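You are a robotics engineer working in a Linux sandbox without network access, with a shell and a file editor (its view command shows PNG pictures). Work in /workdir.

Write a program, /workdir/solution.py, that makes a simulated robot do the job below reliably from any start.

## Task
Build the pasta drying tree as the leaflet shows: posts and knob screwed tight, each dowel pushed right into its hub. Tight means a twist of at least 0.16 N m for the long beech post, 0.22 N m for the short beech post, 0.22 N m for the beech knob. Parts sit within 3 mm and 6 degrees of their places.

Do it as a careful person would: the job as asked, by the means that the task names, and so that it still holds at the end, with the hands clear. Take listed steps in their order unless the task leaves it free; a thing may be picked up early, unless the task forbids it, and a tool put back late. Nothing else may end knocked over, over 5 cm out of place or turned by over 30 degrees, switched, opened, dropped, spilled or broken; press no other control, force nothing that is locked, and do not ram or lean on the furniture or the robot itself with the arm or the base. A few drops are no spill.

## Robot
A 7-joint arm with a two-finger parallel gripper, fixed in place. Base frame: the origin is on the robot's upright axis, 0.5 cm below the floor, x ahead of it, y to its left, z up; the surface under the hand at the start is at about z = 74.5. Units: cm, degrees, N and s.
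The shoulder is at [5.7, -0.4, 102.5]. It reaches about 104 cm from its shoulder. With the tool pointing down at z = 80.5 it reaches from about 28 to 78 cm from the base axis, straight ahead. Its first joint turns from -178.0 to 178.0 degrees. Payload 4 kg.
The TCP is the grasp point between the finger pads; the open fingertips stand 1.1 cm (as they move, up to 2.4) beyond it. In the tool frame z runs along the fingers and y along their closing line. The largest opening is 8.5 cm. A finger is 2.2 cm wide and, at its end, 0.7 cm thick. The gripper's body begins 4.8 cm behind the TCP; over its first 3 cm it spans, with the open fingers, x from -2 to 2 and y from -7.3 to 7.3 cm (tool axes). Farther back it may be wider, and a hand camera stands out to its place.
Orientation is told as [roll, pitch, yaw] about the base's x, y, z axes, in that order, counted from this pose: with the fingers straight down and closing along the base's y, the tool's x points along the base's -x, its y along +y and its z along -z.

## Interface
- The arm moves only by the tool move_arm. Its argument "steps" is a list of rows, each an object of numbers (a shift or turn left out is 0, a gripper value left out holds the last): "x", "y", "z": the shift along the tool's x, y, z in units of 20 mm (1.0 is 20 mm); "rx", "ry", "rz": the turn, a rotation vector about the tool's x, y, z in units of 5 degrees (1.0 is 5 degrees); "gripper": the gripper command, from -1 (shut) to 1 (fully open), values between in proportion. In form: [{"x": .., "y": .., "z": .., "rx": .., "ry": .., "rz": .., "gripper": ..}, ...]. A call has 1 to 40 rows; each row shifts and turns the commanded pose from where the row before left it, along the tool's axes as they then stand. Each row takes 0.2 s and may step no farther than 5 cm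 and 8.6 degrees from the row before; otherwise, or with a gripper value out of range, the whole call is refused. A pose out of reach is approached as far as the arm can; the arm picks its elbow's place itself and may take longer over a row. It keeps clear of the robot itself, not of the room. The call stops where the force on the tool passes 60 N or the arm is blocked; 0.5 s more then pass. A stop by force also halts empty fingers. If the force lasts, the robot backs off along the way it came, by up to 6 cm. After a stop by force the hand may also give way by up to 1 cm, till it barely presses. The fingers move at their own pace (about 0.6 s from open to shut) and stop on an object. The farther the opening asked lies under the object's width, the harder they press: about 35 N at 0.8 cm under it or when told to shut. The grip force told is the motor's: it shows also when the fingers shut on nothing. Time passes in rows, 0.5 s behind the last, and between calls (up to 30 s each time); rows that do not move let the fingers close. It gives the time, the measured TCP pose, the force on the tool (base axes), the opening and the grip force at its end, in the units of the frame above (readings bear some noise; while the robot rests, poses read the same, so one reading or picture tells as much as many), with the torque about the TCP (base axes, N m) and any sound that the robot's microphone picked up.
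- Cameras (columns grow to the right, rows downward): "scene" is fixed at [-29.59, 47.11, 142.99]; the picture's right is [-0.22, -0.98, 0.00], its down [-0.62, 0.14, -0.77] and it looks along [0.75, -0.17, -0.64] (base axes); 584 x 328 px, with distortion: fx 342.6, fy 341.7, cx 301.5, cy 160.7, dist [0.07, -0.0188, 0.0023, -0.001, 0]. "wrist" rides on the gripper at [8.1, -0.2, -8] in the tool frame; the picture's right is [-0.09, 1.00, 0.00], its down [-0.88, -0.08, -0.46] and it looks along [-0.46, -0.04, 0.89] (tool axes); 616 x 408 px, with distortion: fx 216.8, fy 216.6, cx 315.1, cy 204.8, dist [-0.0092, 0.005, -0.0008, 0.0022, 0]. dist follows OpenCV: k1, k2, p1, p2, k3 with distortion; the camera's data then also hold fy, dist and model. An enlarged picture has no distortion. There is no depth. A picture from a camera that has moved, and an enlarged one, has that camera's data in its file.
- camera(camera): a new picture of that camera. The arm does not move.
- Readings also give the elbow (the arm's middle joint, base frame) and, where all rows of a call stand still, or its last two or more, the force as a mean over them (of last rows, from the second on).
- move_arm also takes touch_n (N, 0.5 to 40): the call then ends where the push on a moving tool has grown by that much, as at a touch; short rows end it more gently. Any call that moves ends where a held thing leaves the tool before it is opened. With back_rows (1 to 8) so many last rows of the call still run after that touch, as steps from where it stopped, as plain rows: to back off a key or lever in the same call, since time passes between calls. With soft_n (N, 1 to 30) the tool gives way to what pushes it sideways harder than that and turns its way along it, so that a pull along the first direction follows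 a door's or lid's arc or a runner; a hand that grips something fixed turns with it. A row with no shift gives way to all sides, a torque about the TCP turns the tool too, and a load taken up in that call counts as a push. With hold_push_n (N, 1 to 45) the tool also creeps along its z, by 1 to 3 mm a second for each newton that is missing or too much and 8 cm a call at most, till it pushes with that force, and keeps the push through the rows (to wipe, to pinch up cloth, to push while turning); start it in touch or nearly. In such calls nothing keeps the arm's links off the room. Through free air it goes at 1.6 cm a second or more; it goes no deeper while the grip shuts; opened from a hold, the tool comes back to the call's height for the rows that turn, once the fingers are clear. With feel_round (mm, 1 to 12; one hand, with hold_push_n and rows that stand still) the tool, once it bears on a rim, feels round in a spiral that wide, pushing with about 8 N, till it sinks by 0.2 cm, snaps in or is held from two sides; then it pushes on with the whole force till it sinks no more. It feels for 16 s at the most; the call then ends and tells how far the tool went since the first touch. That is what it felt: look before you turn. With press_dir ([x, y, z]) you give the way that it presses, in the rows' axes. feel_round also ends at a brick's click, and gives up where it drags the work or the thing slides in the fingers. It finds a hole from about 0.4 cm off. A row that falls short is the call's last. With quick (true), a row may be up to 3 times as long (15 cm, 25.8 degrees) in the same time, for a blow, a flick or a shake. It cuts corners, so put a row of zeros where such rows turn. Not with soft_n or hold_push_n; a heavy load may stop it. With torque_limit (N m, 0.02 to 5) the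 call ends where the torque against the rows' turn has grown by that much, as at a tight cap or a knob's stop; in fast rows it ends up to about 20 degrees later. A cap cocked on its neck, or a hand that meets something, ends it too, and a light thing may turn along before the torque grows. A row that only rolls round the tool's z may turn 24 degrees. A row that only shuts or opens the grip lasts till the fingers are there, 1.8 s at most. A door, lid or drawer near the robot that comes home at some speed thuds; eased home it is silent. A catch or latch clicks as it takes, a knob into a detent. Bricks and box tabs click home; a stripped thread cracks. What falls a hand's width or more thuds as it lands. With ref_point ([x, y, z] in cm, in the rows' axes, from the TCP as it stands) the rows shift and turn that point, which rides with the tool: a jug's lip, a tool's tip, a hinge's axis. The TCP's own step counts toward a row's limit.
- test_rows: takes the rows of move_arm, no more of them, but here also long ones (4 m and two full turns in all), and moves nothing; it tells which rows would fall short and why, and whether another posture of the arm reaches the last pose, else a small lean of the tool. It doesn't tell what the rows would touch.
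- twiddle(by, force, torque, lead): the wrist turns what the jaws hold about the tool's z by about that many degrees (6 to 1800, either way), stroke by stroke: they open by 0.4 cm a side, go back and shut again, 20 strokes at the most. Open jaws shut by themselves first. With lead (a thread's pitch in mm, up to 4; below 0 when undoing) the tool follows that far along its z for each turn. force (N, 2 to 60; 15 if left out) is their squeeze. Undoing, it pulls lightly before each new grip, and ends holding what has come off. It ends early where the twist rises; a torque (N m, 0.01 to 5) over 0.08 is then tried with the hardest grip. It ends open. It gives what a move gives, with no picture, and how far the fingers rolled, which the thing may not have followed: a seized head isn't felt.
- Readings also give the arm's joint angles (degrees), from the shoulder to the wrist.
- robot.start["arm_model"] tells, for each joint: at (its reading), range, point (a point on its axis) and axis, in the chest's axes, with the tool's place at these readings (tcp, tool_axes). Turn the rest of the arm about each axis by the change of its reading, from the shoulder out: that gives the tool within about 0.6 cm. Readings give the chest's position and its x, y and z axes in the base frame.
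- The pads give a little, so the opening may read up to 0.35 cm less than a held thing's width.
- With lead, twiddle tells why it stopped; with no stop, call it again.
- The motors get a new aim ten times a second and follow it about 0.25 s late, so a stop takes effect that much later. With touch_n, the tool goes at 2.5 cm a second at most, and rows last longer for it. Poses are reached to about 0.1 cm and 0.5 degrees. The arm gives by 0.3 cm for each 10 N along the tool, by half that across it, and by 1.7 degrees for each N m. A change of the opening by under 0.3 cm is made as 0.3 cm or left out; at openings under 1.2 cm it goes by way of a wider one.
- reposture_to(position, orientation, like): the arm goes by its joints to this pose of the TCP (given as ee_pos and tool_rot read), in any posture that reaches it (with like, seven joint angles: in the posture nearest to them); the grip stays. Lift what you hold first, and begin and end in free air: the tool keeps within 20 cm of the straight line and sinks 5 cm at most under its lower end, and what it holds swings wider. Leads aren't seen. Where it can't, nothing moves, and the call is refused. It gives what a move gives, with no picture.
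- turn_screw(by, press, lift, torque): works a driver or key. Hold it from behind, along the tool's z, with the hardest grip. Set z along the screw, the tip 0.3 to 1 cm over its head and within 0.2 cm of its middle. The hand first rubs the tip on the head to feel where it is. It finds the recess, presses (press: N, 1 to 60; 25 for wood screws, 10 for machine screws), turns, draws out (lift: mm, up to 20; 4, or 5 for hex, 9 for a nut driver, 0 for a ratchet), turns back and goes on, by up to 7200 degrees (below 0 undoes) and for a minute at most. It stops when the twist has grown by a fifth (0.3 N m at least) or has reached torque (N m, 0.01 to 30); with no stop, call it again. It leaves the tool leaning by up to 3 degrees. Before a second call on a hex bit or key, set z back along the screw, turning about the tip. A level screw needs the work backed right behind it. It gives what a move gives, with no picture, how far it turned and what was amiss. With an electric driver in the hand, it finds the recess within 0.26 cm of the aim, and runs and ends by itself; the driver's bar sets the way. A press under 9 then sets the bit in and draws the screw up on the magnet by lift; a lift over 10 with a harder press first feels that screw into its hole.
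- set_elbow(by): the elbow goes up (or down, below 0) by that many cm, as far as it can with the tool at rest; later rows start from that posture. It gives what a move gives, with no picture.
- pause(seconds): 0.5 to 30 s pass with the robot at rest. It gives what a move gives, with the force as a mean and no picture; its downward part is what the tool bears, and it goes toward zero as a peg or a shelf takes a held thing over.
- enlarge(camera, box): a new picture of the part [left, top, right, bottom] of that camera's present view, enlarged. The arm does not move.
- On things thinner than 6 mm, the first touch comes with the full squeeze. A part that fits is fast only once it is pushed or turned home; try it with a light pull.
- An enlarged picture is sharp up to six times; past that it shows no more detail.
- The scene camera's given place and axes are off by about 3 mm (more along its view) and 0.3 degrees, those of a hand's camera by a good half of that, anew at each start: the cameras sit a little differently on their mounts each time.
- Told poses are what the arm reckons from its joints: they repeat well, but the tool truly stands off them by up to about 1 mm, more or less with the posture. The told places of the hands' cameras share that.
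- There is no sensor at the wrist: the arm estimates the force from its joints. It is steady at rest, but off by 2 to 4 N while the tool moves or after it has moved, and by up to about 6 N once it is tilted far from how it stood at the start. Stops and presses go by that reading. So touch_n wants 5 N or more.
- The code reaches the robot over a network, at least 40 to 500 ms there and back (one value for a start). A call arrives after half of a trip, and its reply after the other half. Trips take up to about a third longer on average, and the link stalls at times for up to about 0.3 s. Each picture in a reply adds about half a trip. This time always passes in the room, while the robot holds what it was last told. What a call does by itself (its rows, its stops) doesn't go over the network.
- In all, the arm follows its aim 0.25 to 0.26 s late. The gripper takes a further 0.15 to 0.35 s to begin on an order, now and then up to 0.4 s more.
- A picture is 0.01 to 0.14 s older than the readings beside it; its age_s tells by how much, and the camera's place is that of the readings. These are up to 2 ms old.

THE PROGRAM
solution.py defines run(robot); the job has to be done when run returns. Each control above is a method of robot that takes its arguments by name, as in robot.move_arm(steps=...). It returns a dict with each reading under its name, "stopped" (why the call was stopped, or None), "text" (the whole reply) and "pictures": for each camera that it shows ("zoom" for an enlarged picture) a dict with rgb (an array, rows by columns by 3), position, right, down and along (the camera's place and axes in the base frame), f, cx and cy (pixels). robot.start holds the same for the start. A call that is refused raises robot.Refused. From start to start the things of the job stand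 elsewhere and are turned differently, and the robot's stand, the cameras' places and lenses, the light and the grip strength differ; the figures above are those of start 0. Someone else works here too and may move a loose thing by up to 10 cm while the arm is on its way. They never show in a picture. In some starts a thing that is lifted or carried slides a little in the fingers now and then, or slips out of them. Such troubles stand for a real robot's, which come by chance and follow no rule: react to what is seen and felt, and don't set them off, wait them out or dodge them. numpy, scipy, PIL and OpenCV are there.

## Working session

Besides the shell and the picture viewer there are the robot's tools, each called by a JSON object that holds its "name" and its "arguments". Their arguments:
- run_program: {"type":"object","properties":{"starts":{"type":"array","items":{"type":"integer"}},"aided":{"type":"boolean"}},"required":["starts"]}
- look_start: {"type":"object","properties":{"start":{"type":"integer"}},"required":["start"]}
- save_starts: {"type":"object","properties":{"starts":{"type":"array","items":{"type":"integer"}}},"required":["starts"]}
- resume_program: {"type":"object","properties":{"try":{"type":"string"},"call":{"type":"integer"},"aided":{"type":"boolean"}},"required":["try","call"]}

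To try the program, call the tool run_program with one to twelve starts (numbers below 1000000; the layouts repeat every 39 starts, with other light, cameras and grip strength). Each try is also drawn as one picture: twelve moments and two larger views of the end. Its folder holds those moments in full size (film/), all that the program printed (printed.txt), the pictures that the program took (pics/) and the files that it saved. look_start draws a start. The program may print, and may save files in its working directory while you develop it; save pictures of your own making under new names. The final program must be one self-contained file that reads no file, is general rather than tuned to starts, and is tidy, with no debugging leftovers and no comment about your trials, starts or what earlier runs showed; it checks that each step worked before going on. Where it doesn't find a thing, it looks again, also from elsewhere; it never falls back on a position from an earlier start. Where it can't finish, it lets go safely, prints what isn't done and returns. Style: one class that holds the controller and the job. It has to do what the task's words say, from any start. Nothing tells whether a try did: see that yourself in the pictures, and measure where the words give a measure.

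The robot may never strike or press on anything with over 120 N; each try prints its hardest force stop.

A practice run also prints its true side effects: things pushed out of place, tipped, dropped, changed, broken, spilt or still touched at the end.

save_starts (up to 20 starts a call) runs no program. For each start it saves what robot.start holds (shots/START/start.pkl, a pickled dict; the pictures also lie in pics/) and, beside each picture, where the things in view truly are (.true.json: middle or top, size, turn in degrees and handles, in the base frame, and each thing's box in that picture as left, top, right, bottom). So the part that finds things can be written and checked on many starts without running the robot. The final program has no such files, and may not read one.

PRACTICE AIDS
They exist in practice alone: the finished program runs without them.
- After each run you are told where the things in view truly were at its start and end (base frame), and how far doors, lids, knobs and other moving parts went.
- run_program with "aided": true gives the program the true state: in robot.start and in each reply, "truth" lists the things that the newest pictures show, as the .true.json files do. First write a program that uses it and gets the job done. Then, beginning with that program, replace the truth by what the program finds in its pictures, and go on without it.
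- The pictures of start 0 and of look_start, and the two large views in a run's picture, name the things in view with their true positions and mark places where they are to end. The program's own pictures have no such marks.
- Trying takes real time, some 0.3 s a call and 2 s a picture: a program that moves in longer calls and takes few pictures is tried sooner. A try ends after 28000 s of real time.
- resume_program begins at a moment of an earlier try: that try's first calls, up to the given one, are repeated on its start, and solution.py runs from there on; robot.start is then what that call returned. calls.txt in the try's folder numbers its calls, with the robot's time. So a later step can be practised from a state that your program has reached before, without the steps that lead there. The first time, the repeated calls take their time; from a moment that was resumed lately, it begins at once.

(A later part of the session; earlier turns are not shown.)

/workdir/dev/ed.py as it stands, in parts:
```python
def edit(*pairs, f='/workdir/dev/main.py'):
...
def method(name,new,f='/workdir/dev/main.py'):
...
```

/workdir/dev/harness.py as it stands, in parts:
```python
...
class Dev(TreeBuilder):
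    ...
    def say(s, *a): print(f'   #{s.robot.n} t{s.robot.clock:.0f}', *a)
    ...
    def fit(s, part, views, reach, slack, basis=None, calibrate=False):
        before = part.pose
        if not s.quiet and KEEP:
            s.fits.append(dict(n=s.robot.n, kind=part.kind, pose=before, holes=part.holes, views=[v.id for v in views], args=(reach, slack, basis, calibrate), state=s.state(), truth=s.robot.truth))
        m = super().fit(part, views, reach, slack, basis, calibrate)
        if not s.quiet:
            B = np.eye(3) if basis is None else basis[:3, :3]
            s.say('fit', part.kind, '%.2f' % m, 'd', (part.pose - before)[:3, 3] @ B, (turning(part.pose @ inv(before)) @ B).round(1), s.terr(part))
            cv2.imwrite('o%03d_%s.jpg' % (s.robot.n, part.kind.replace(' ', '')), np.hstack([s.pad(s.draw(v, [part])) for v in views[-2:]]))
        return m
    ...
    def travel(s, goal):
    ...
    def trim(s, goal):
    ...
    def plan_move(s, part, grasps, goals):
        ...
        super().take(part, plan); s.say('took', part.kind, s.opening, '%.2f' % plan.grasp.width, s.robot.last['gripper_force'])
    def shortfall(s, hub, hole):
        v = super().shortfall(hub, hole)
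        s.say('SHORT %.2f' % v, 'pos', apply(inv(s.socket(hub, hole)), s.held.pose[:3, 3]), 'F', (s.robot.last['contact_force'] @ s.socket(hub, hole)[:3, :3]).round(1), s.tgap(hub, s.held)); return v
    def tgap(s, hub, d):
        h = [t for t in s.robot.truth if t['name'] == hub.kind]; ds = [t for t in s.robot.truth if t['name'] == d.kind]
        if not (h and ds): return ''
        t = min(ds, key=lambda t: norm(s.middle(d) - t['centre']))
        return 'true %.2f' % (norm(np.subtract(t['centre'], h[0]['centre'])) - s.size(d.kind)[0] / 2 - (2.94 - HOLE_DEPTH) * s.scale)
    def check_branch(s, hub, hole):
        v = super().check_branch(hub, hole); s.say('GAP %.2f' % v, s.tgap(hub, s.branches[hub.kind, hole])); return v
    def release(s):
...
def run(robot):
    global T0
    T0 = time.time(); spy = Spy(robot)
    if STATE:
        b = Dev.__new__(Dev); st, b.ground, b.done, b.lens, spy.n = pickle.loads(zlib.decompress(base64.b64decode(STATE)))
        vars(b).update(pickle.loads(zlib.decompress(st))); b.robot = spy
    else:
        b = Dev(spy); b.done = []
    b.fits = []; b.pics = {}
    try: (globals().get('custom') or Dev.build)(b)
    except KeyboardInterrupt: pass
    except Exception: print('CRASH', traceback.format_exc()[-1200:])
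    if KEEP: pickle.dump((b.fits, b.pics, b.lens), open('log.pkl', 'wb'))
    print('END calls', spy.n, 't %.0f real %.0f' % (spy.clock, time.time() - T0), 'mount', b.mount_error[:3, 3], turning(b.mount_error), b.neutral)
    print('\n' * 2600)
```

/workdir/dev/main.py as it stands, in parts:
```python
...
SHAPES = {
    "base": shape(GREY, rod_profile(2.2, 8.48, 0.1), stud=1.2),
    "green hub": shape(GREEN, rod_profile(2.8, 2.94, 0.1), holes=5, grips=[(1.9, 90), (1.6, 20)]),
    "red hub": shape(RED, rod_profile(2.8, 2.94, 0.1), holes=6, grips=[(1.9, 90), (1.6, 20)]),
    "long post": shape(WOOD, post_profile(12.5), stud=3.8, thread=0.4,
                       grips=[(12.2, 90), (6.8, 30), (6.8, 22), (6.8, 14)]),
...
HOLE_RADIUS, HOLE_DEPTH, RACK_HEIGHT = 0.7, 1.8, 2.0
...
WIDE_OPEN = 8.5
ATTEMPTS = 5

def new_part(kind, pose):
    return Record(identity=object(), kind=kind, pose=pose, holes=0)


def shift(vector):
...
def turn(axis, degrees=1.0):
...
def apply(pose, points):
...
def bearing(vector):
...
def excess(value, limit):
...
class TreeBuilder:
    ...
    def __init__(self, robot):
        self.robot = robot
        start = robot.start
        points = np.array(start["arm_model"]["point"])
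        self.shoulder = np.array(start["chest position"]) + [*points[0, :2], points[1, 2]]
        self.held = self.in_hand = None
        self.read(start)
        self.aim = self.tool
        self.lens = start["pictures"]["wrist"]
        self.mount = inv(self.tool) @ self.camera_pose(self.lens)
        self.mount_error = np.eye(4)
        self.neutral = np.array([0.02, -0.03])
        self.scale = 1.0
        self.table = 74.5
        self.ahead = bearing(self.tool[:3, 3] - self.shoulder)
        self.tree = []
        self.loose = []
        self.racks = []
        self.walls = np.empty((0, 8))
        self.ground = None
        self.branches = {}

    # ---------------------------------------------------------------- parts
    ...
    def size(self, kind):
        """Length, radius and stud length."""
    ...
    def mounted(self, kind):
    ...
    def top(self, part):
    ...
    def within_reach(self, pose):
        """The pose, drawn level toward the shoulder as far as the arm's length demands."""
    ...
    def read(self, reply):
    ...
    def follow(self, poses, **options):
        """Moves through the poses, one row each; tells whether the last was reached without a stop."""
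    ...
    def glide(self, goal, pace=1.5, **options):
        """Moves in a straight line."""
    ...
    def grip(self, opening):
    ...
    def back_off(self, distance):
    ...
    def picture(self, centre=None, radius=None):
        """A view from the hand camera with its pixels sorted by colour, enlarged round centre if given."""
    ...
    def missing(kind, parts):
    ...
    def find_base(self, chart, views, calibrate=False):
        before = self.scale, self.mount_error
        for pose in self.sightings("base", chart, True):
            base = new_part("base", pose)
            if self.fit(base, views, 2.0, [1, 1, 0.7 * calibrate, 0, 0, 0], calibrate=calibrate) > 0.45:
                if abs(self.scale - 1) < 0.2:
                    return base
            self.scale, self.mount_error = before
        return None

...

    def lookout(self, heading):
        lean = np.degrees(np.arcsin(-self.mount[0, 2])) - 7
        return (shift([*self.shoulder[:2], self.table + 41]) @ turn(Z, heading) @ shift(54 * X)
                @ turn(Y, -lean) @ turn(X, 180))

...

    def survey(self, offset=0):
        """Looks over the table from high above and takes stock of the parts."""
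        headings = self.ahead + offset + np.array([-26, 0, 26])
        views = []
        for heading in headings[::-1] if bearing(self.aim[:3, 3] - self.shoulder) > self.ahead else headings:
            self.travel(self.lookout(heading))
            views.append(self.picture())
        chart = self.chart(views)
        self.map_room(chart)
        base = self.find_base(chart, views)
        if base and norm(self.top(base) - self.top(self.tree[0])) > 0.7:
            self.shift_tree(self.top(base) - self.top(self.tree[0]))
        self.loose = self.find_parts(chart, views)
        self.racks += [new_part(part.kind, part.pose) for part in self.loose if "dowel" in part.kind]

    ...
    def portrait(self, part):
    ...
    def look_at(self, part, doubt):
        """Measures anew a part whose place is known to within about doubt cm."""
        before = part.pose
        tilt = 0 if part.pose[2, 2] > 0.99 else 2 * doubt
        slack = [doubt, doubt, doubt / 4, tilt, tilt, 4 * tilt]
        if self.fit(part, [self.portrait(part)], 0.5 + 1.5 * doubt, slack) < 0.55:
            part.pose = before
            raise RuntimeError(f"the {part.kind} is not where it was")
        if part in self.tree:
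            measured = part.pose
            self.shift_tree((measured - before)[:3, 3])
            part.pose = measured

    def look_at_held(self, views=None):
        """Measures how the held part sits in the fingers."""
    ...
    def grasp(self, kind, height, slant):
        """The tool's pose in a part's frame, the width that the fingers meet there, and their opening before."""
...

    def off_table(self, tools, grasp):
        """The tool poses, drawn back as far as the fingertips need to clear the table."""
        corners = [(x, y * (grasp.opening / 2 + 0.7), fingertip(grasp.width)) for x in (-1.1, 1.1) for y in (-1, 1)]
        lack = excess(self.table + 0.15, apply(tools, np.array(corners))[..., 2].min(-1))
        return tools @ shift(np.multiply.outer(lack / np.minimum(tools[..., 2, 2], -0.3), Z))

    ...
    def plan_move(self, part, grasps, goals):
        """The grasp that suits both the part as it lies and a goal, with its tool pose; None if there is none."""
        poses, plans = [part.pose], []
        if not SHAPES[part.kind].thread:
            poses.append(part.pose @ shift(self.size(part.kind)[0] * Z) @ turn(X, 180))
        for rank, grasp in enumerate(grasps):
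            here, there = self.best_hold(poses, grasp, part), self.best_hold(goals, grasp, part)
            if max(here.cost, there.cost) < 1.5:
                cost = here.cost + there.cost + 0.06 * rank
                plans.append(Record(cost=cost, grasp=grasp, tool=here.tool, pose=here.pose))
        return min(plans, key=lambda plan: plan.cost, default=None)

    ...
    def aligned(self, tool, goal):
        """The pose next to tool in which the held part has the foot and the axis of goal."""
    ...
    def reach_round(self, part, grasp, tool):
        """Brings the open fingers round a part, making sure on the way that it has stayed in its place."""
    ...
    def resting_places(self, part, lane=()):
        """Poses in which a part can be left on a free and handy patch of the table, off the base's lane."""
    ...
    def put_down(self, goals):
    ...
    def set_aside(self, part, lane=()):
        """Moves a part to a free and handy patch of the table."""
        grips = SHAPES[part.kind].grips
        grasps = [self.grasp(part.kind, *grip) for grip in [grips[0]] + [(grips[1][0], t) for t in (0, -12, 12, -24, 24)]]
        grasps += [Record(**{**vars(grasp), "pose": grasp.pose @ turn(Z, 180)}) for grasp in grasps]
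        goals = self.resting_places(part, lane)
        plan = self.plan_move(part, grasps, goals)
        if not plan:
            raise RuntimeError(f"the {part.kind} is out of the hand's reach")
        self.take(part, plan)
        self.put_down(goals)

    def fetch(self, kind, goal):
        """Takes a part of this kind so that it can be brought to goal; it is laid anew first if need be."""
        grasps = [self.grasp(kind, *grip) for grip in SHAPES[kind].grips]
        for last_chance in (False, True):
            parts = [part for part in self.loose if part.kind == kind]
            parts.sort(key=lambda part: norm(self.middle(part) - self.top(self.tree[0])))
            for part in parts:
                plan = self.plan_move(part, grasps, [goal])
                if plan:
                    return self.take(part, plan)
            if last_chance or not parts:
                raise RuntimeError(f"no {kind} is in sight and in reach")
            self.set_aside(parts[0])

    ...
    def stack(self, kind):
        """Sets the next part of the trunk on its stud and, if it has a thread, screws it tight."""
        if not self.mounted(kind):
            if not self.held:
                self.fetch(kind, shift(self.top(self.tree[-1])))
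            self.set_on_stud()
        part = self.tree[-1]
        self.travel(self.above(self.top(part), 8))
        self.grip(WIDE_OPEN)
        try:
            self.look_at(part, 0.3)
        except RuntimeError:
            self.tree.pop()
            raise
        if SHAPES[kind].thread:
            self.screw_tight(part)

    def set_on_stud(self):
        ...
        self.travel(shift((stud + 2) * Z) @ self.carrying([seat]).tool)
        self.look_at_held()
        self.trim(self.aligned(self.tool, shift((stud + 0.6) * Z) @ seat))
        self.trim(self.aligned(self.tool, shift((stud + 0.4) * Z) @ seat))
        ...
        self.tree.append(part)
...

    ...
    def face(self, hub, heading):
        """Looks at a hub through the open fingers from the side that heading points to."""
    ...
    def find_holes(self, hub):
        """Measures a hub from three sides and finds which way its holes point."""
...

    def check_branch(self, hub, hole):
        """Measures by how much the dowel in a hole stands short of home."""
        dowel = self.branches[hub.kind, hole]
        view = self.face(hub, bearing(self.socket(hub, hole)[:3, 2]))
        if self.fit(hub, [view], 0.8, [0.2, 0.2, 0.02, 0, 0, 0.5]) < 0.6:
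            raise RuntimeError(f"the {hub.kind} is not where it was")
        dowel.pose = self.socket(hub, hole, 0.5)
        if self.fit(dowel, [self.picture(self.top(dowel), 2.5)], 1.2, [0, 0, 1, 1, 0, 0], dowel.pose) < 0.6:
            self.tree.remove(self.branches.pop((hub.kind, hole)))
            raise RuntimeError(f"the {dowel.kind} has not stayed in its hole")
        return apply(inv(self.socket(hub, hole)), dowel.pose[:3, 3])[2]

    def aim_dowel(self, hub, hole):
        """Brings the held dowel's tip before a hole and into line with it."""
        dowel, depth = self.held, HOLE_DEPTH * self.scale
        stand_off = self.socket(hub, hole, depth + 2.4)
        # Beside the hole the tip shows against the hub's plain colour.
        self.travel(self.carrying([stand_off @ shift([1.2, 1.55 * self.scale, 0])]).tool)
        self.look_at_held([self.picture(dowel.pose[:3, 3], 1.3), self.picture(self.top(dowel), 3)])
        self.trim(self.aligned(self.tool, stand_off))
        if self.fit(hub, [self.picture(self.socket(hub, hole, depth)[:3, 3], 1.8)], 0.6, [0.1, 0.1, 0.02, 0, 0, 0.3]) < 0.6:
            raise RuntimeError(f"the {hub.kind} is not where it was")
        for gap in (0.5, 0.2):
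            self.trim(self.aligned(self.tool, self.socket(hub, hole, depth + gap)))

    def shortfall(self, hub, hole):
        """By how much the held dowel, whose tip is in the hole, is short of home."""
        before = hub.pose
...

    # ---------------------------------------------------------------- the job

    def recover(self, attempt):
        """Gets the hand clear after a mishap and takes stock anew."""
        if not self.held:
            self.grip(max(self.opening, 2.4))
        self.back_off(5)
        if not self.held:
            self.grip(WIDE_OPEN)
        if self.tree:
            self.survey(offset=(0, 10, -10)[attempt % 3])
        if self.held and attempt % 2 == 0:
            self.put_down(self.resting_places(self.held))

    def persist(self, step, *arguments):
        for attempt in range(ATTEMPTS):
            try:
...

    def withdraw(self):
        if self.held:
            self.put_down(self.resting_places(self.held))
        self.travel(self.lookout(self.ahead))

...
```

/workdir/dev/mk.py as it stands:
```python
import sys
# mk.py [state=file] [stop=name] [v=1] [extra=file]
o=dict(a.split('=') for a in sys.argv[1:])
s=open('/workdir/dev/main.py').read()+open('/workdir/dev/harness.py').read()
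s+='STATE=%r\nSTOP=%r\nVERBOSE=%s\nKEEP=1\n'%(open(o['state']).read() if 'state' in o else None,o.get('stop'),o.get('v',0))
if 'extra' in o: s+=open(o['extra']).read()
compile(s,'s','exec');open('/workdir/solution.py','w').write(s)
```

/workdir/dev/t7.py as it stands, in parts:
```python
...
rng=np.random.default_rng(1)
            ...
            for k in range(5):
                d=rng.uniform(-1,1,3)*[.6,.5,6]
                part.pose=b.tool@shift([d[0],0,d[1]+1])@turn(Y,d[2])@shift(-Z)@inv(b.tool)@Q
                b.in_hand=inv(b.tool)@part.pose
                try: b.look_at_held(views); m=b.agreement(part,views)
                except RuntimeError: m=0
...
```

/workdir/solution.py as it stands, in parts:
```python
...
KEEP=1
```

View /workdir/view/a.png

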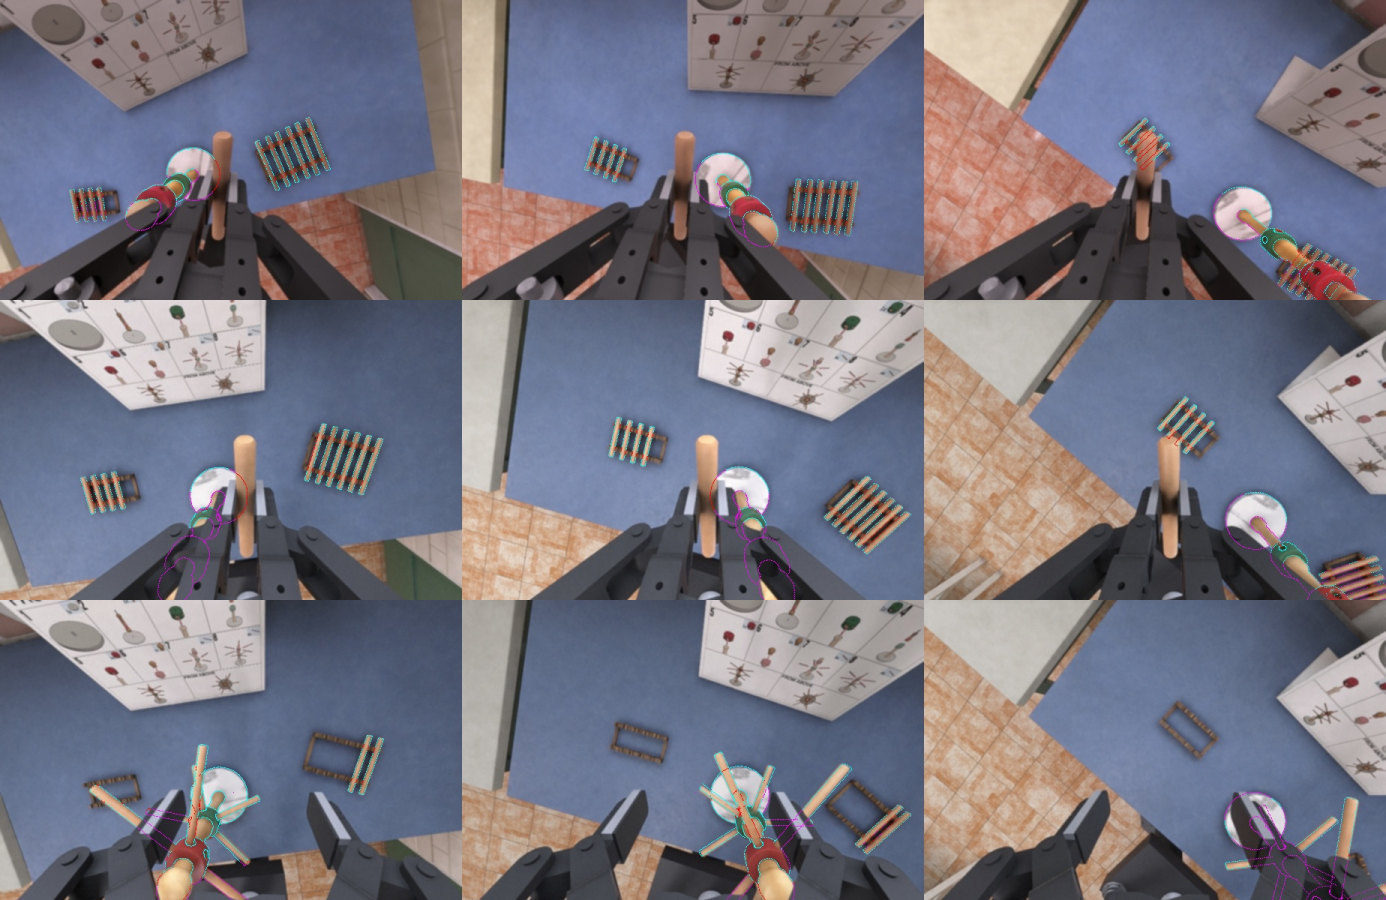

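```bash
cd /workdir/dev && cat ed.py && cat > p1.py <<'E'
from ed import *
edit('return Record(identity=object(), kind=kind, pose=pose, holes=0)','return Record(identity=object(), kind=kind, pose=pose, holes=0, dowels={})')
edit('        self.branches = {}\n','')
edit('ATTEMPTS = 5','ATTEMPTS = 6')
edit('calibrate=calibrate) > 0.45:','calibrate=calibrate) > 0.65:')
edit('''        if part in self.tree:
            measured''','''        if part in self.tree and not tilt:
            measured''')
method('look_at_held','''    def look_at_held(self):
        """Measures how the held part sits in the fingers; a dowel is judged by its ends unless it has slid far."""
        part = self.held
        for whole in (False, True, False) if "dowel" in part.kind else (True,):
            ends = (part.pose[:3, 3], 1.3), (self.top(part), 3)
            views = [self.portrait(part)] if whole else [self.picture(*end) for end in ends]
            fits = []
            for doubt in (1, 5):
                slack = [0.1 * doubt, 0.03, 0.1 * doubt, 0.3, doubt, 0.3]
                fits.append((self.fit(part, views, 0.9 + 0.1 * doubt, slack, self.tool) - 0.01 * doubt, part.pose))
            merit, part.pose = max(fits, key=lambda fit: fit[0])
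            if merit > 0.7 and not whole:
                break
        if merit < 0.5:
            raise RuntimeError(f"the {part.kind} sits badly in the fingers")
        self.in_hand = inv(self.tool) @ part.pose
''')
edit('''        if not SHAPES[part.kind].thread:
            poses.append''','''        if not SHAPES[part.kind].thread and part not in self.tree:
            poses.append''')
method('take','''    def seize(self, part, plan):
        if not plan:
            raise RuntimeError(f"the {part.kind} is out of the hand's reach")
        part.pose = plan.pose
        self.reach_round(part, plan.grasp, plan.tool)
        self.look_at(part, 0.1)
        self.grip(0)
        if abs(self.opening + 0.1 - plan.grasp.width) > 0.45:
            self.grip(plan.grasp.opening)
            raise RuntimeError(f"the fingers missed the {part.kind}")
        local = inv(self.tool) @ part.pose
        self.in_hand = shift(local[:3, 3] * [1, 0, 1]) @ turn(Y, bearing(local[[2, 0], 2]))
        self.held = part

    def take(self, part, plan):
        self.seize(part, plan)
        self.loose.remove(part)
        self.glide(self.within_reach(shift(4.5 * Z) @ self.aim), 1.0)
''')
edit('''        plan = self.plan_move(part, grasps, goals)
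        if not plan:
            raise RuntimeError(f"the {part.kind} is out of the hand's reach")
        self.take(part, plan)
''','''        self.take(part, self.plan_move(part, grasps, goals))
''')
edit('''        if not self.mounted(kind):
            if not self.held:
                self.fetch(kind, shift(self.top(self.tree[-1])))
            self.set_on_stud()
''','''        seat = shift(self.top(self.tree[-1]))
        if not self.missing(kind, self.loose):
            self.fetch(kind, seat)
        if self.held:
            self.set_on_stud()
        elif not self.mounted(kind):
            # A part that is nowhere on the table may have slipped onto its stud.
            self.tree.append(new_part(kind, seat))
''')
method('check_branch','''    def check_branch(self, hub, hole):
        """Measures by how much the dowel in a hole stands short of home."""
        dowel = hub.dowels[hole]
        view = self.face(hub, bearing(self.socket(hub, hole)[:3, 2]))
        if self.fit(hub, [view], 0.8, [0.2, 0.2, 0.02, 0, 0, 0.5]) < 0.6:
            raise RuntimeError(f"the {hub.kind} is not where it was")
        dowel.pose = self.socket(hub, hole, 0.5)
        if self.fit(dowel, [self.picture(self.top(dowel), 2.5)], 1.2, [0, 0, 1, 1, 0, 0], dowel.pose) < 0.6:
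            self.tree.remove(hub.dowels.pop(hole))
            raise RuntimeError(f"the {dowel.kind} has not stayed in its hole")
        return self.shortfall(hub, hole)

    def shortfall(self, hub, hole):
        return apply(inv(self.socket(hub, hole)), hub.dowels[hole].pose[:3, 3])[2]

    def hole_picture(self, hub, hole):
        return self.picture(self.socket(hub, hole, HOLE_DEPTH * self.scale)[:3, 3], 1.8)

    def look_at_hole(self, hub, hole):
        if self.fit(hub, [self.hole_picture(hub, hole)], 0.6, [0.1, 0.1, 0.02, 0, 0, 0.3]) < 0.6:
            raise RuntimeError(f"the {hub.kind} is not where it was")
''')
edit('''        self.look_at_held([self.picture(dowel.pose[:3, 3], 1.3), self.picture(self.top(dowel), 3)])
''','''        self.look_at_held()
''')
edit('''        dowel, depth = self.held, HOLE_DEPTH * self.scale
        stand_off''','''        depth = HOLE_DEPTH * self.scale
        stand_off''')
edit('''        if self.fit(hub, [self.picture(self.socket(hub, hole, depth)[:3, 3], 1.8)], 0.6, [0.1, 0.1, 0.02, 0, 0, 0.3]) < 0.6:
            raise RuntimeError(f"the {hub.kind} is not where it was")
        for gap in (0.5, 0.2):
            self.trim(self.aligned(self.tool, self.socket(hub, hole, depth + gap)))
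''','''        self.look_at_hole(hub, hole)
        for gap in (0.5, 0.2):
            self.trim(self.aligned(self.tool, self.socket(hub, hole, depth + gap)))
        hub.dowels[hole] = self.held
        self.tree.append(self.held)
        self.glide(self.aligned(self.aim, self.socket(hub, hole, depth - 0.3)), 0.2)
''')
edit('''    def aim_dowel(self, hub, hole):
        """Brings the held dowel's tip before a hole and into line with it."""''','''    def enter_hole(self, hub, hole):
        """Brings the held dowel into line with a hole and its tip just inside."""''')
s=open('main.py').read()
a=s.index('''    def shortfall(self, hub, hole):
        """By how much''');b=s.index('    # ---------------------------------------------------------------- the job')
s=s[:a]+'''    def lean(self, hub, hole, expected):
        """How far a hole has gone back because the dowel's push tilts the tree about the base's far edge."""
        upright, socket = hub.pose, self.socket(hub, hole)
        arm = socket[:3, 3] - self.tree[0].pose[:3, 3] + self.size("base")[1] * socket[:3, 2]
        hinge, view = shift(-arm) @ socket, self.hole_picture(hub, hole)
        hub.pose = hinge @ turn(Y, np.degrees(expected / arm[2])) @ inv(hinge) @ upright
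        merit = self.fit(hub, [view], 0.6, [0, 0.1, 0, 0, 0.7, 0], hinge)
        moved, hub.pose = self.socket(hub, hole), upright
        if merit < 0.4:
            raise RuntimeError(f"the {hub.kind} is not where it was")
        return -apply(inv(socket), moved[:3, 3])[2]

    def twist(self, feed):
        """Feeds the held dowel along its axis while twisting it to and fro; a straight push would tip the tree."""
        start, share = self.aim, np.linspace(0, 1, 17)[1:]
        screw = shift(np.outer(-feed * share, Z)) @ turn(Z, np.interp(share, [0, 0.25, 0.75, 1], [0, 24, -24, 0]))
        if not self.follow(start @ self.in_hand @ screw @ inv(self.in_hand)):
            self.glide(start, 0.3)

    def twist_home(self, hub, hole):
        """Works the held dowel in till it goes no deeper and the tree begins to give way, then lets go."""
        dowel, mouth = self.held, HOLE_DEPTH * self.scale - 0.4
        short, lean = self.shortfall(hub, hole), 0
        for cycle in range(14):
            self.twist(np.clip(short + 0.3, 0.3, 0.45) - max(lean, 0))
            lean = self.lean(hub, hole, lean)
            before, short = short, self.shortfall(hub, hole) + lean
            home = short < 0.3 and before - short < 0.06 and lean > 0.13
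            if home or short < -0.35 or (cycle > 2 and short > mouth):
                break
        if short > mouth:
            for feed in (-0.6, -0.5, -0.5, -1):
                self.twist(feed)
            self.tree.remove(hub.dowels.pop(hole))
            raise RuntimeError(f"the {dowel.kind} did not enter its hole")
        self.glide(shift(excess(lean, 0.05) * dowel.pose[:3, 2]) @ self.aim, 0.1)
        self.release()

    def add_branch(self, kind, hub_kind, rank):
        """Fills one hole of a hub; the holes nearest to and farthest from the arm get the handiest dowels."""
        hub = self.mounted(hub_kind)
        if not hub.holes:
            self.find_holes(hub)
        if len(hub.dowels) == rank:
            hole = max(set(range(hub.holes)) - set(hub.dowels),
                       key=lambda free: abs(self.socket(hub, free)[:3, 2] @ (hub.pose[:3, 3] - self.shoulder)))
            if not self.held:
                self.fetch(kind, self.socket(hub, hole, 1.0))
            self.enter_hole(hub, hole)
            self.twist_home(hub, hole)
        hole, dowel = list(hub.dowels.items())[rank]
        if self.check_branch(hub, hole) > 0.15:
            self.seize(dowel, self.plan_move(dowel, self.grasps(kind), [dowel.pose]))
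            self.look_at_hole(hub, hole)
            self.twist_home(hub, hole)
            if self.check_branch(hub, hole) > 0.28:
                raise RuntimeError(f"the {kind} is not right in")

'''+s[b:]
open('main.py','w').write(s)
edit('''    def off_table(self''','''    def grasps(self, kind):
        return [self.grasp(kind, *grip) for grip in SHAPES[kind].grips]

    def off_table(self''')
edit('''        grasps = [self.grasp(kind, *grip) for grip in SHAPES[kind].grips]
        for last''','''        for last''')
edit('plan = self.plan_move(part, grasps, [goal])','plan = self.plan_move(part, self.grasps(kind), [goal])')
method('recover','''    def recover(self, attempt):
        """Gets the hand clear after a mishap and takes stock anew."""
        if self.held in self.tree:
            self.held = None
        if not self.held:
            self.grip(max(self.opening, 2.4))
        self.back_off(5)
        if self.held and attempt % 2 == 0:
            self.put_down(self.resting_places(self.held))
        if not self.held:
            self.grip(WIDE_OPEN)
        if self.tree:
            self.survey(*((0, 60), (10, 54), (-10, 46))[attempt % 3])
''')
edit('def lookout(self, heading):','def lookout(self, heading, distance=54):')
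edit('shift(54 * X)','shift(distance * X)')
edit('def survey(self, offset=0):','def survey(self, offset=0, distance=54):')
edit('self.travel(self.lookout(heading))','self.travel(self.lookout(heading, distance))')
edit('''    def withdraw(self):
        if self.held:''','''    def withdraw(self):
        if self.held in self.tree:
            self.release()
        if self.held:''')
h=open('harness.py').read()
a=h.index('    def shortfall(s');b=h.index('    def tgap')
h=h[:a]+'''    def lean(s, hub, hole, e):
        s.quiet = 2
        try: v = super().lean(hub, hole, e)
        finally: s.quiet = False
        s.say('SHORT %.2f/%.2f' % (v + s.shortfall(hub, hole), v), 'pos', apply(inv(s.socket(hub, hole)), s.held.pose[:3, 3]), 'F', (s.robot.last['contact_force'] @ s.socket(hub, hole)[:3, :3]).round(1), 'm %.2f' % s.merit, s.tgap(hub, s.held)); return v
'''+h[b:]
h=h.replace("if not s.quiet and KEEP:","if s.quiet != 1 and KEEP:").replace("m = super().fit(","m = s.merit = super().fit(")
h=h.replace("s.branches[hub.kind, hole]","hub.dowels[hole]").replace("b.robot = spy\n","b.robot = spy\n        for p in b.tree + b.loose: vars(p).setdefault('dowels', {})\n")
open('harness.py','w').write(h)
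E
python p1.py && python mk.py && python t7.py 025_start3 2>&1 | tail -3
```

```text
def edit(*pairs, f='/workdir/dev/main.py'):
    s=open(f).read()
    for a,b in zip(pairs[::2],pairs[1::2]):
        assert s.count(a)==1,(s.count(a),a)
        s=s.replace(a,b)
    compile(s,f,'exec');open(f,'w').write(s)
def method(name,new,f='/workdir/dev/main.py'):
    import re
    s=open(f).read();a=s.index('    def %s('%name);m=re.search(r'\n\n(    def |    @|    # ---|\ndef )',s[a:])
    s=s[:a]+new.strip('\n')+s[a+m.start():] if new else s[:a]+s[a+m.start()+2:]
    compile(s,f,'exec');open(f,'w').write(s)
    try: b.look_at_held(views); m=b.agreement(part,views)
         ~~~~~~~~~~~~~~^^^^^^^
TypeError: TreeBuilder.look_at_held() takes 1 positional argument but 2 were given
```

```bash
cd /workdir/dev && python - <<'E'
from ed import *
edit('''        merit = self.fit(hub, [view], 0.6, [0, 0.1, 0, 0, 0.7, 0], hinge)
''','''        self.fit(hub, [view], 0.6, [0, 0.1, 0, 0, 0.7, 0], hinge)
''','''        if merit < 0.4:
            raise RuntimeError(f"the {hub.kind} is not where it was")
''','')
s=open('t7.py').read()
s=s.replace("try: b.look_at_held(views)","b.picture=lambda c,r: views[r>2]; b.portrait=lambda p: views[-1]\n                try: b.look_at_held()").replace("d=rng.uniform(-1,1,3)*[.6,.5,6]","d=rng.uniform(-1,1,3)*[.6,.5,6]*(k>0)").replace("@Q\n","@(Q if k else P)\n")
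open('t7.py','w').write(s)
E
python mk.py; python t7.py 025_start3 025_start1
```

```text
start3 54 long post .89: |.89 .00 .00 |.89 .01 .03 |.88 .01 .03 |.87 .02 -.03 |.87 .01 -.04
start3 103 green hub .94: |.94 .00 .00 |.94 .06 .06 |.94 .03 .03 |.95 .01 .01 |.93 .07 .08
start3 123 short post .90: |.90 .00 .00 |.90 .01 .02 |.89 .01 -.02 |.90 .02 .01 |.89 .01 .15
start3 156 red hub .80: |.80 .00 .00 |.80 .03 .03 |.78 .10 .10 |.78 .09 .09 |.79 .01 -.01
start3 176 knob .84: |.84 .00 -.00 |.85 .13 .06 |.84 .19 -.06 |.85 .03 .03 |.83 .03 .01
start3 218 short dowel .94: |.94 .00 .00 |.94 .00 -.00 |.93 .03 -.08 |.94 .03 .09 |.94 .00 -.00
start3 254 short dowel .93: |.93 .00 .00 |.93 .01 .02 |.92 .02 -.05 |.93 .01 -.03 |.93 .00 -.01
start3 295 short dowel .92: |.92 .00 .00 |.92 .01 .01 |.93 .01 .04 |.93 .01 .02 |.93 .01 -.03
start3 332 short dowel .95: |.95 .00 -.00 |.95 .01 -.01 |.95 .00 .02 |.95 .01 .02 |.95 .00 .00
start3 380 short dowel .95: |.95 .00 -.00 |.95 .01 .02 |.95 .00 .01 |.94 .01 -.04 |.95 .00 .00
start3 421 long dowel .97: |.97 .00 .00 |.95 .15 .32 |.97 .00 -.01 |.97 .00 .01 |.96 .01 .02
start3 457 long dowel .92: |.92 .00 .00 |.93 .01 -.01 |.92 .01 .01 |.92 .00 .00 |.91 .01 .01
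start3 494 long dowel .98: |.98 .00 -.00 |.95 .21 .43 |.95 .17 .34 |.98 .00 .00 |.98 .00 .01
start3 535 long dowel .97: |.97 .00 -.00 |.97 .02 -.02 |.97 .02 -.02 |.97 .00 .01 |.97 .00 .00
start1 65 long post .76: |.76 .00 -.00 |.76 .02 .01 |.76 .02 -.00 |.77 .02 .02 |.74 .01 -.04
start1 98 green hub .91: |.91 .00 .00 |.90 .05 -.04 |.91 .03 .02 |.90 .03 .02 |.91 .02 -.02
start1 119 short post .88: |.88 .00 .00 |.90 .01 .06 |.87 .02 .28 |.87 .01 -.02 |.87 .01 -.00
start1 166 red hub .76: |.76 .00 .00 |.75 .01 -.00 |.74 .02 .00 |.71 .08 -.06 |.73 .05 -.04
start1 186 knob .75: |.75 .00 .00 |.73 .03 .16 |.74 .02 .13 |.75 .00 .08 |.73 .02 .14
start1 225 short dowel .91: |.91 .00 -.00 |.91 .02 -.07 |.91 .01 -.03 |.90 .02 -.06 |.91 .00 .01
start1 263 short dowel .87: |.87 .00 .00 |.87 .01 -.03 |.87 .01 -.02 |.87 .01 -.03 |.87 .00 -.02
start1 301 short dowel .93: |.93 .00 .00 |.91 .03 -.07 |.91 .05 -.12 |.93 .02 -.04 |.91 .01 -.06
start1 336 short dowel .88: |.88 .00 .00 |.88 .01 -.02 |.86 .03 .08 |.87 .02 .04 |.88 .02 -.05
```

{"name": "run_program", "arguments": {"starts": [7,12,1,18,14,2,23,30], "aided": true}}

```text
start 7: the program ran to its end; ended at 1592 s after 599 calls; force stops 0; side effects: none; picture: runs/026_start7/film.png
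truly, at the start (base frame, cm): marble base middle [47.6, 1.3, 74.9], turned -100.0 degrees; green hub middle [41.3, -16.7, 74.6], turned 63.0 degrees; short dowel middle [46.5, 33.9, 75.2], turned -66.0 degrees; short dowel middle [47.7, 31.1, 75.2], turned -66.0 degrees; short dowel middle [49.0, 28.2, 75.2], turned -66.0 degrees; short dowel middle [50.3, 25.4, 75.2], turned -66.0 degrees; short dowel middle [51.6, 22.5, 75.2], turned -66.0 degrees; red hub middle [44.4, 13.9, 74.6], turned 110.0 degrees; long dowel middle [61.7, -29.4, 75.2], turned -60.0 degrees; long dowel middle [63.2, -32.1, 75.2], turned -60.0 degrees; long dowel middle [64.8, -34.8, 75.2], turned -60.0 degrees; long dowel middle [66.3, -37.5, 75.2], turned -60.0 degrees; long dowel middle [67.9, -40.2, 75.2], turned -60.0 degrees; long dowel middle [69.4, -42.9, 75.2], turned -60.0 degrees; long beech post middle [50.1, -16.9, 75.0], turned -132.0 degrees; short beech post middle [66.2, -2.9, 74.9], turned -52.0 degrees
truly, at the end (base frame, cm): marble base middle [51.4, -2.8, 74.9], turned -96.0 degrees; green hub middle [51.4, -2.8, 88.9], turned 86.0 degrees; short dowel middle [52.0, 3.9, 88.9], turned -5.0 degrees; short dowel middle [54.9, -8.5, 88.9], turned -149.0 degrees; short dowel middle [47.0, -7.9, 88.8], turned 140.0 degrees; short dowel middle [45.2, -0.1, 88.9], turned 67.0 degrees; short dowel middle [57.9, -1.1, 88.9], turned -75.0 degrees; red hub middle [51.3, -2.8, 99.0], turned 83.0 degrees; long dowel middle [59.8, 0.9, 98.9], turned -66.0 degrees; long dowel middle [42.9, -6.4, 98.9], turned 114.0 degrees; long dowel middle [58.7, -8.2, 98.9], turned -127.0 degrees; long dowel middle [44.0, 2.7, 98.9], turned 53.0 degrees; long dowel middle [50.2, -11.9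, 98.9], turned 172.0 degrees; long dowel middle [52.5, 6.3, 99.0], turned -7.0 degrees; long beech post middle [51.4, -2.8, 83.3], turned -29.0 degrees; short beech post middle [51.4, -2.8, 95.8], turned -41.0 degrees

start 12: the program ran to its end; ended at 1543 s after 608 calls; force stops 0; side effects: none; picture: runs/026_start12/film.png
truly, at the start (base frame, cm): marble base middle [51.5, 36.5, 75.0], turned -44.0 degrees; green hub middle [54.6, 9.8, 74.7], turned 8.0 degrees; short dowel middle [24.9, 55.4, 75.3], turned -64.0 degrees; short dowel middle [26.3, 52.5, 75.3], turned -64.0 degrees; short dowel middle [27.7, 49.6, 75.3], turned -64.0 degrees; short dowel middle [29.1, 46.7, 75.3], turned -64.0 degrees; short dowel middle [30.5, 43.8, 75.3], turned -64.0 degrees; red hub middle [40.6, 13.3, 74.7], turned 140.0 degrees; long dowel middle [75.0, 17.3, 75.3], turned -78.0 degrees; long dowel middle [75.7, 13.9, 75.3], turned -78.0 degrees; long dowel middle [76.3, 10.9, 75.3], turned -78.0 degrees; long dowel middle [77.0, 7.6, 75.3], turned -78.0 degrees; long dowel middle [77.7, 4.4, 75.3], turned -78.0 degrees; long dowel middle [78.4, 1.2, 75.3], turned -78.0 degrees; long beech post middle [41.6, 54.1, 75.1], turned 158.0 degrees; short beech post middle [48.4, 19.6, 75.0], turned 164.0 degrees
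truly, at the end (base frame, cm): marble base middle [48.2, 25.3, 75.0], turned -42.0 degrees; green hub middle [48.1, 25.3, 89.5], turned 51.0 degrees; short dowel middle [44.3, 31.1, 89.5], turned 34.0 degrees; short dowel middle [47.8, 18.4, 89.5], turned 177.0 degrees; short dowel middle [54.7, 22.9, 89.5], turned -110.0 degrees; short dowel middle [52.5, 30.8, 89.5], turned -38.0 degrees; short dowel middle [41.4, 23.5, 89.5], turned 105.0 degrees; red hub middle [48.2, 25.3, 99.9], turned 146.0 degrees; long dowel middle [56.8, 29.4, 99.8], turned -65.0 degrees; long dowel middle [39.6, 21.2, 99.7], turned 115.0 degrees; long dowel middle [47.4, 15.9, 99.9], turned 175.0 degrees; long dowel middle [49.0, 34.8, 99.9], turned -5.0 degrees; long dowel middle [56.1, 20.0, 99.9], turned -124.0 degrees; long dowel middle [40.4, 30.7, 99.9], turned 55.0 degrees; long beech post middle [48.2, 25.3, 83.7], turned -108.0 degrees; short beech post middle [48.2, 25.3, 96.6], turned -82.0 degrees

start 1: the program ran to its end; ended at 1713 s after 699 calls; force stops 0; side effects: none; picture: runs/026_start1/film.png
truly, at the start (base frame, cm): marble base middle [36.4, 47.6, 76.7], turned 155.0 degrees; green hub middle [16.5, 51.2, 76.4], turned -58.0 degrees; short dowel middle [1.5, 73.3, 77.0], turned -3.0 degrees; short dowel middle [4.8, 73.1, 77.0], turned -3.0 degrees; short dowel middle [8.1, 72.9, 77.0], turned -3.0 degrees; short dowel middle [11.4, 72.7, 77.0], turned -3.0 degrees; short dowel middle [14.7, 72.5, 77.0], turned -3.0 degrees; red hub middle [40.3, 29.8, 76.4], turned -15.0 degrees; long dowel middle [59.3, 35.8, 77.0], turned -38.0 degrees; long dowel middle [61.8, 33.8, 77.0], turned -38.0 degrees; long dowel middle [64.6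, 31.7, 77.0], turned -38.0 degrees; long dowel middle [67.2, 29.6, 77.0], turned -38.0 degrees; long dowel middle [69.8, 27.6, 77.0], turned -38.0 degrees; long dowel middle [72.4, 25.5, 77.0], turned -38.0 degrees; long beech post middle [49.3, 60.9, 76.8], turned -156.0 degrees; short beech post middle [26.0, 63.3, 76.8], turned -134.0 degrees
truly, at the end (base frame, cm): marble base middle [30.1, 40.7, 76.7], turned 145.0 degrees; green hub middle [30.1, 40.7, 91.6], turned -81.0 degrees; short dowel middle [25.0, 45.8, 91.7], turned -136.0 degrees; short dowel middle [37.1, 39.6, 91.6], turned 81.0 degrees; short dowel middle [31.1, 33.6, 91.6], turned 8.0 degrees; short dowel middle [23.7, 37.5, 91.6], turned -63.0 degrees; short dowel middle [33.3, 47.1, 91.6], turned 153.0 degrees; red hub middle [30.1, 40.7, 102.3], turned 40.0 degrees; long dowel middle [37.6, 46.9, 102.3], turned -51.0 degrees; long dowel middle [22.5, 34.5, 102.2], turned 130.0 degrees; long dowel middle [28.4, 50.3, 102.3], turned 9.0 degrees; long dowel middle [31.6, 31.1, 102.2], turned -171.0 degrees; long dowel middle [39.2, 37.2, 102.3], turned -111.0 degrees; long dowel middle [20.9, 44.2, 102.4], turned 69.0 degrees; long beech post middle [30.1, 40.7, 85.7], turned -20.0 degrees; short beech post middle [30.1, 40.7, 98.9], turned 160.0 degrees

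start 18: the program ran to its end; ended at 1507 s after 614 calls; force stops 0; side effects: none; picture: runs/026_start18/film.png
truly, at the start (base frame, cm): marble base middle [38.9, 43.7, 76.7], turned -28.0 degrees; green hub middle [55.0, 33.1, 76.3], turned -36.0 degrees; short dowel middle [0.0, 62.4, 77.0], turned -22.0 degrees; short dowel middle [3.4, 61.0, 77.0], turned -22.0 degrees; short dowel middle [6.5, 59.7, 77.0], turned -22.0 degrees; short dowel middle [9.5, 58.5, 77.0], turned -22.0 degrees; short dowel middle [12.9, 57.1, 77.0], turned -22.0 degrees; red hub middle [21.0, 41.9, 76.3], turned -56.0 degrees; long dowel middle [64.0, 24.6, 77.0], turned -12.0 degrees; long dowel middle [67.4, 23.9, 77.0], turned -12.0 degrees; long dowel middle [70.7, 23.2, 77.0], turned -12.0 degrees; long dowel middle [74.1, 22.6, 77.0], turned -12.0 degrees; long dowel middle [77.4, 21.9, 77.0], turned -12.0 degrees; long dowel middle [80.8, 21.2, 77.0], turned -12.0 degrees; long beech post middle [32.1, 56.5, 76.7], turned -158.0 degrees; short beech post middle [56.0, 46.4, 76.7], turned 121.0 degrees
truly, at the end (base frame, cm): marble base middle [38.5, 34.3, 76.7], turned -25.0 degrees; green hub middle [38.4, 34.3, 92.1], turned -28.0 degrees; short dowel middle [45.0, 30.8, 92.1], turned -119.0 degrees; short dowel middle [35.3, 40.9, 92.1], turned 25.0 degrees; short dowel middle [31.2, 33.2, 92.0], turned 98.0 degrees; short dowel middle [37.2, 27.0, 92.1], turned 170.0 degrees; short dowel middle [43.8, 39.4, 92.0], turned -47.0 degrees; red hub middle [38.5, 34.3, 103.0], turned -103.0 degrees; long dowel middle [48.1, 37.3, 103.0], turned -73.0 degrees; long dowel middle [28.9, 31.3, 103.0], turned 107.0 degrees; long dowel middle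 [40.7, 44.1, 103.0], turned -13.0 degrees; long dowel middle [36.3, 24.5, 103.0], turned 167.0 degrees; long dowel middle [45.9, 27.5, 103.0], turned -133.0 degrees; long dowel middle [31.1, 41.1, 103.1], turned 48.0 degrees; long beech post middle [38.5, 34.3, 85.9], turned 7.0 degrees; short beech post middle [38.5, 34.3, 99.6], turned 151.0 degrees

start 14: the program ran to its end; ended at 166 s after 89 calls; force stops 0; side effects: none; picture: runs/026_start14/film.png
truly, at the start (base frame, cm): marble base middle [43.0, 50.4, 75.7], turned 137.0 degrees; green hub middle [23.4, 47.4, 75.4], turned -24.0 degrees; short dowel middle [4.7, 68.5, 76.0], turned -17.0 degrees; short dowel middle [7.9, 67.5, 76.0], turned -17.0 degrees; short dowel middle [11.1, 66.5, 76.0], turned -17.0 degrees; short dowel middle [14.3, 65.5, 76.0], turned -17.0 degrees; short dowel middle [17.5, 64.5, 76.0], turned -17.0 degrees; red hub middle [31.0, 39.2, 75.4], turned -15.0 degrees; long dowel middle [67.1, 29.6, 76.0], turned -31.0 degrees; long dowel middle [70.0, 27.9, 76.0], turned -31.0 degrees; long dowel middle [72.9, 26.2, 76.0], turned -31.0 degrees; long dowel middle [75.8, 24.4, 76.0], turned -31.0 degrees; long dowel middle [78.7, 22.7, 76.0], turned -31.0 degrees; long dowel middle [81.6, 21.0, 76.0], turned -31.0 degrees; long beech post middle [31.9, 66.1, 75.8], turned -129.0 degrees; short beech post middle [55.5, 33.3, 75.7], turned 68.0 degrees
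truly, at the end (base frame, cm): marble base middle [43.0, 50.4, 75.7], turned 137.0 degrees; green hub middle [23.4, 47.4, 75.4], turned -24.0 degrees; short dowel middle [4.7, 68.5, 76.0], turned -17.0 degrees; short dowel middle [7.9, 67.5, 76.0], turned -17.0 degrees; short dowel middle [11.1, 66.5, 76.0], turned -17.0 degrees; short dowel middle [14.3, 65.5, 76.0], turned -17.0 degrees; short dowel middle [17.5, 64.5, 76.0], turned -17.0 degrees; red hub middle [31.0, 39.2, 75.4], turned -15.0 degrees; long dowel middle [67.1, 29.6, 76.0], turned -31.0 degrees; long dowel middle [70.0, 27.9, 76.0], turned -31.0 degrees; long dowel middle [72.9, 26.2, 76.0], turned -31.0 degrees; long dowel middle [75.8, 24.4, 76.0], turned -31.0 degrees; long dowel middle [78.7, 22.7, 76.0], turned -31.0 degrees; long dowel middle [81.6, 21.0, 76.0], turned -31.0 degrees; long beech post middle [31.9, 66.1, 75.8], turned -129.0 degrees; short beech post middle [55.5, 33.3, 75.7], turned 68.0 degrees

start 2: the program ran to its end; ended at 553 s after 204 calls; force stops 0; side effects: tree post short on the floor; picture: runs/026_start2/film.png
truly, at the start (base frame, cm): marble base middle [52.2, 33.9, 76.5], turned -65.0 degrees; green hub middle [61.2, 23.7, 76.2], turned -149.0 degrees; short dowel middle [23.6, 60.3, 76.8], turned -76.0 degrees; short dowel middle [24.3, 57.5, 76.8], turned -76.0 degrees; short dowel middle [25.0, 54.8, 76.8], turned -76.0 degrees; short dowel middle [25.7, 51.7, 76.8], turned -76.0 degrees; short dowel middle [26.4, 49.0, 76.8], turned -76.0 degrees; red hub middle [55.4, 14.6, 76.2], turned -87.0 degrees; long dowel middle [75.9, 15.7, 76.8], turned -71.0 degrees; long dowel middle [76.8, 12.9, 76.8], turned -71.0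 degrees; long dowel middle [77.8, 10.1, 76.8], turned -71.0 degrees; long dowel middle [78.8, 7.3, 76.8], turned -71.0 degrees; long dowel middle [79.8, 4.5, 76.8], turned -71.0 degrees; long dowel middle [80.8, 1.7, 76.8], turned -71.0 degrees; long beech post middle [65.5, 42.9, 76.6], turned -46.0 degrees; short beech post middle [46.7, 57.6, 76.6], turned 172.0 degrees
truly, at the end (base frame, cm): marble base middle [42.4, 30.1, 76.5], turned -67.0 degrees; green hub middle [42.4, 30.2, 89.9], turned -134.0 degrees; short dowel middle [23.6, 60.3, 76.8], turned -76.0 degrees; short dowel middle [24.3, 57.5, 76.8], turned -76.0 degrees; short dowel middle [25.0, 54.8, 76.8], turned -76.0 degrees; short dowel middle [25.7, 51.7, 76.8], turned -76.0 degrees; short dowel middle [26.4, 49.0, 76.8], turned -76.0 degrees; red hub middle [55.4, 14.6, 76.2], turned -87.0 degrees; long dowel middle [75.9, 15.7, 76.8], turned -71.0 degrees; long dowel middle [76.8, 12.9, 76.8], turned -71.0 degrees; long dowel middle [77.8, 10.1, 76.8], turned -71.0 degrees; long dowel middle [78.8, 7.3, 76.8], turned -71.0 degrees; long dowel middle [79.8, 4.5, 76.8], turned -71.0 degrees; long dowel middle [80.8, 1.7, 76.8], turned -71.0 degrees; long beech post middle [42.4, 30.1, 84.5], turned 124.0 degrees; beech knob middle [37.2, 45.3, 77.0], turned -28.0 degrees

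start 23: the program ran to its end; ended at 2001 s after 734 calls; force stops 0; side effects: none; picture: runs/026_start23/film.png
truly, at the start (base frame, cm): marble base middle [47.3, -17.4, 76.4], turned -99.0 degrees; green hub middle [40.2, -31.7, 76.1], turned -102.0 degrees; short dowel middle [58.8, 19.9, 76.7], turned -110.0 degrees; short dowel middle [57.7, 17.0, 76.7], turned -110.0 degrees; short dowel middle [56.7, 14.2, 76.7], turned -110.0 degrees; short dowel middle [55.7, 11.4, 76.7], turned -110.0 degrees; short dowel middle [54.6, 8.5, 76.7], turned -110.0 degrees; red hub middle [35.4, 4.6, 76.1], turned 3.0 degrees; long dowel middle [36.7, -44.1, 76.7], turned -62.0 degrees; long dowel middle [38.1, -46.8, 76.7], turned -62.0 degrees; long dowel middle [39.4, -49.2, 76.7], turned -62.0 degrees; long dowel middle [40.9, -52.1, 76.7], turned -62.0 degrees; long dowel middle [42.4, -54.7, 76.7], turned -62.0 degrees; long dowel middle [43.7, -57.2, 76.7], turned -62.0 degrees; long beech post middle [56.9, -29.3, 76.5], turned 73.0 degrees; short beech post middle [53.0, -3.2, 76.5], turned -175.0 degrees
truly, at the end (base frame, cm): marble base middle [47.0, -17.2, 76.4], turned -130.0 degrees; green hub middle [47.0, -17.2, 90.0], turned -99.0 degrees; short dowel middle [45.9, -23.6, 90.0], turned 170.0 degrees; short dowel middle [51.7, -12.6, 90.0], turned -46.0 degrees; short dowel middle [44.1, -11.4, 90.0], turned 26.0 degrees; short dowel middle [40.6, -18.2, 90.0], turned 99.0 degrees; short dowel middle [52.8, -20.2, 90.0], turned -117.0 degrees; red hub middle [47.0, -17.2, 99.7], turned -37.0 degrees; long dowel middle [48.2, -8.4, 99.7], turned 172.0 degrees; long dowel middle [54.0, -22.6, 99.7], turned -127.0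 degrees; long dowel middle [38.7, 40.6, 75.4], turned -30.0 degrees; long dowel middle [39.9, -11.8, 99.7], turned 52.0 degrees; long dowel middle [38.8, -20.6, 99.6], turned 113.0 degrees; long dowel middle [55.1, -13.8, 99.7], turned 113.0 degrees; long beech post middle [47.0, -17.2, 84.6], turned -164.0 degrees; short beech post middle [47.0, -17.2, 96.7], turned -161.0 degrees

start 30: the program ran to its end; ended at 1783 s after 745 calls; force stops 0; side effects: none; picture: runs/026_start30/film.png
truly, at the start (base frame, cm): marble base middle [49.1, 55.1, 74.7], turned 62.0 degrees; green hub middle [46.9, 28.0, 74.4], turned -69.0 degrees; short dowel middle [25.1, 74.8, 74.9], turned -65.0 degrees; short dowel middle [26.4, 72.1, 74.9], turned -65.0 degrees; short dowel middle [27.7, 69.4, 74.9], turned -65.0 degrees; short dowel middle [29.0, 66.7, 74.9], turned -65.0 degrees; short dowel middle [30.2, 64.0, 74.9], turned -65.0 degrees; red hub middle [24.8, 45.7, 74.4], turned -139.0 degrees; long dowel middle [58.1, 19.5, 74.9], turned -25.0 degrees; long dowel middle [60.8, 18.3, 74.9], turned -25.0 degrees; long dowel middle [63.3, 17.1, 74.9], turned -25.0 degrees; long dowel middle [66.2, 15.8, 74.9], turned -25.0 degrees; long dowel middle [68.9, 14.5, 74.9], turned -25.0 degrees; long dowel middle [71.6, 13.3, 74.9], turned -25.0 degrees; long beech post middle [34.4, 41.5, 80.7], turned -49.0 degrees; short beech post middle [60.2, 38.9, 74.7], turned -84.0 degrees
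truly, at the end (base frame, cm): marble base middle [35.8, 38.8, 74.7], turned 50.0 degrees; green hub middle [35.7, 38.9, 88.1], turned -66.0 degrees; short dowel middle [30.1, 42.0, 88.1], turned -119.0 degrees; short dowel middle [38.5, 33.0, 87.9], turned 27.0 degrees; short dowel middle [42.1, 39.6, 88.1], turned -83.0 degrees; short dowel middle [37.1, 45.1, 88.1], turned -12.0 degrees; short dowel middle [31.0, 34.5, 88.0], turned 133.0 degrees; red hub middle [35.8, 38.7, 97.7], turned 156.0 degrees; long dowel middle [42.9, 43.8, 97.6], turned -55.0 degrees; long dowel middle [27.8, 42.3, 97.7], turned -114.0 degrees; long dowel middle [28.7, 33.6, 97.6], turned 126.0 degrees; long dowel middle [34.9, 47.4, 97.6], turned 6.0 degrees; long dowel middle [36.7, 30.0, 97.6], turned -174.0 degrees; long dowel middle [43.7, 35.0, 97.6], turned -115.0 degrees; long beech post middle [35.8, 38.8, 82.7], turned 44.0 degrees; short beech post middle [35.8, 38.8, 94.7], turned 52.0 degrees
```

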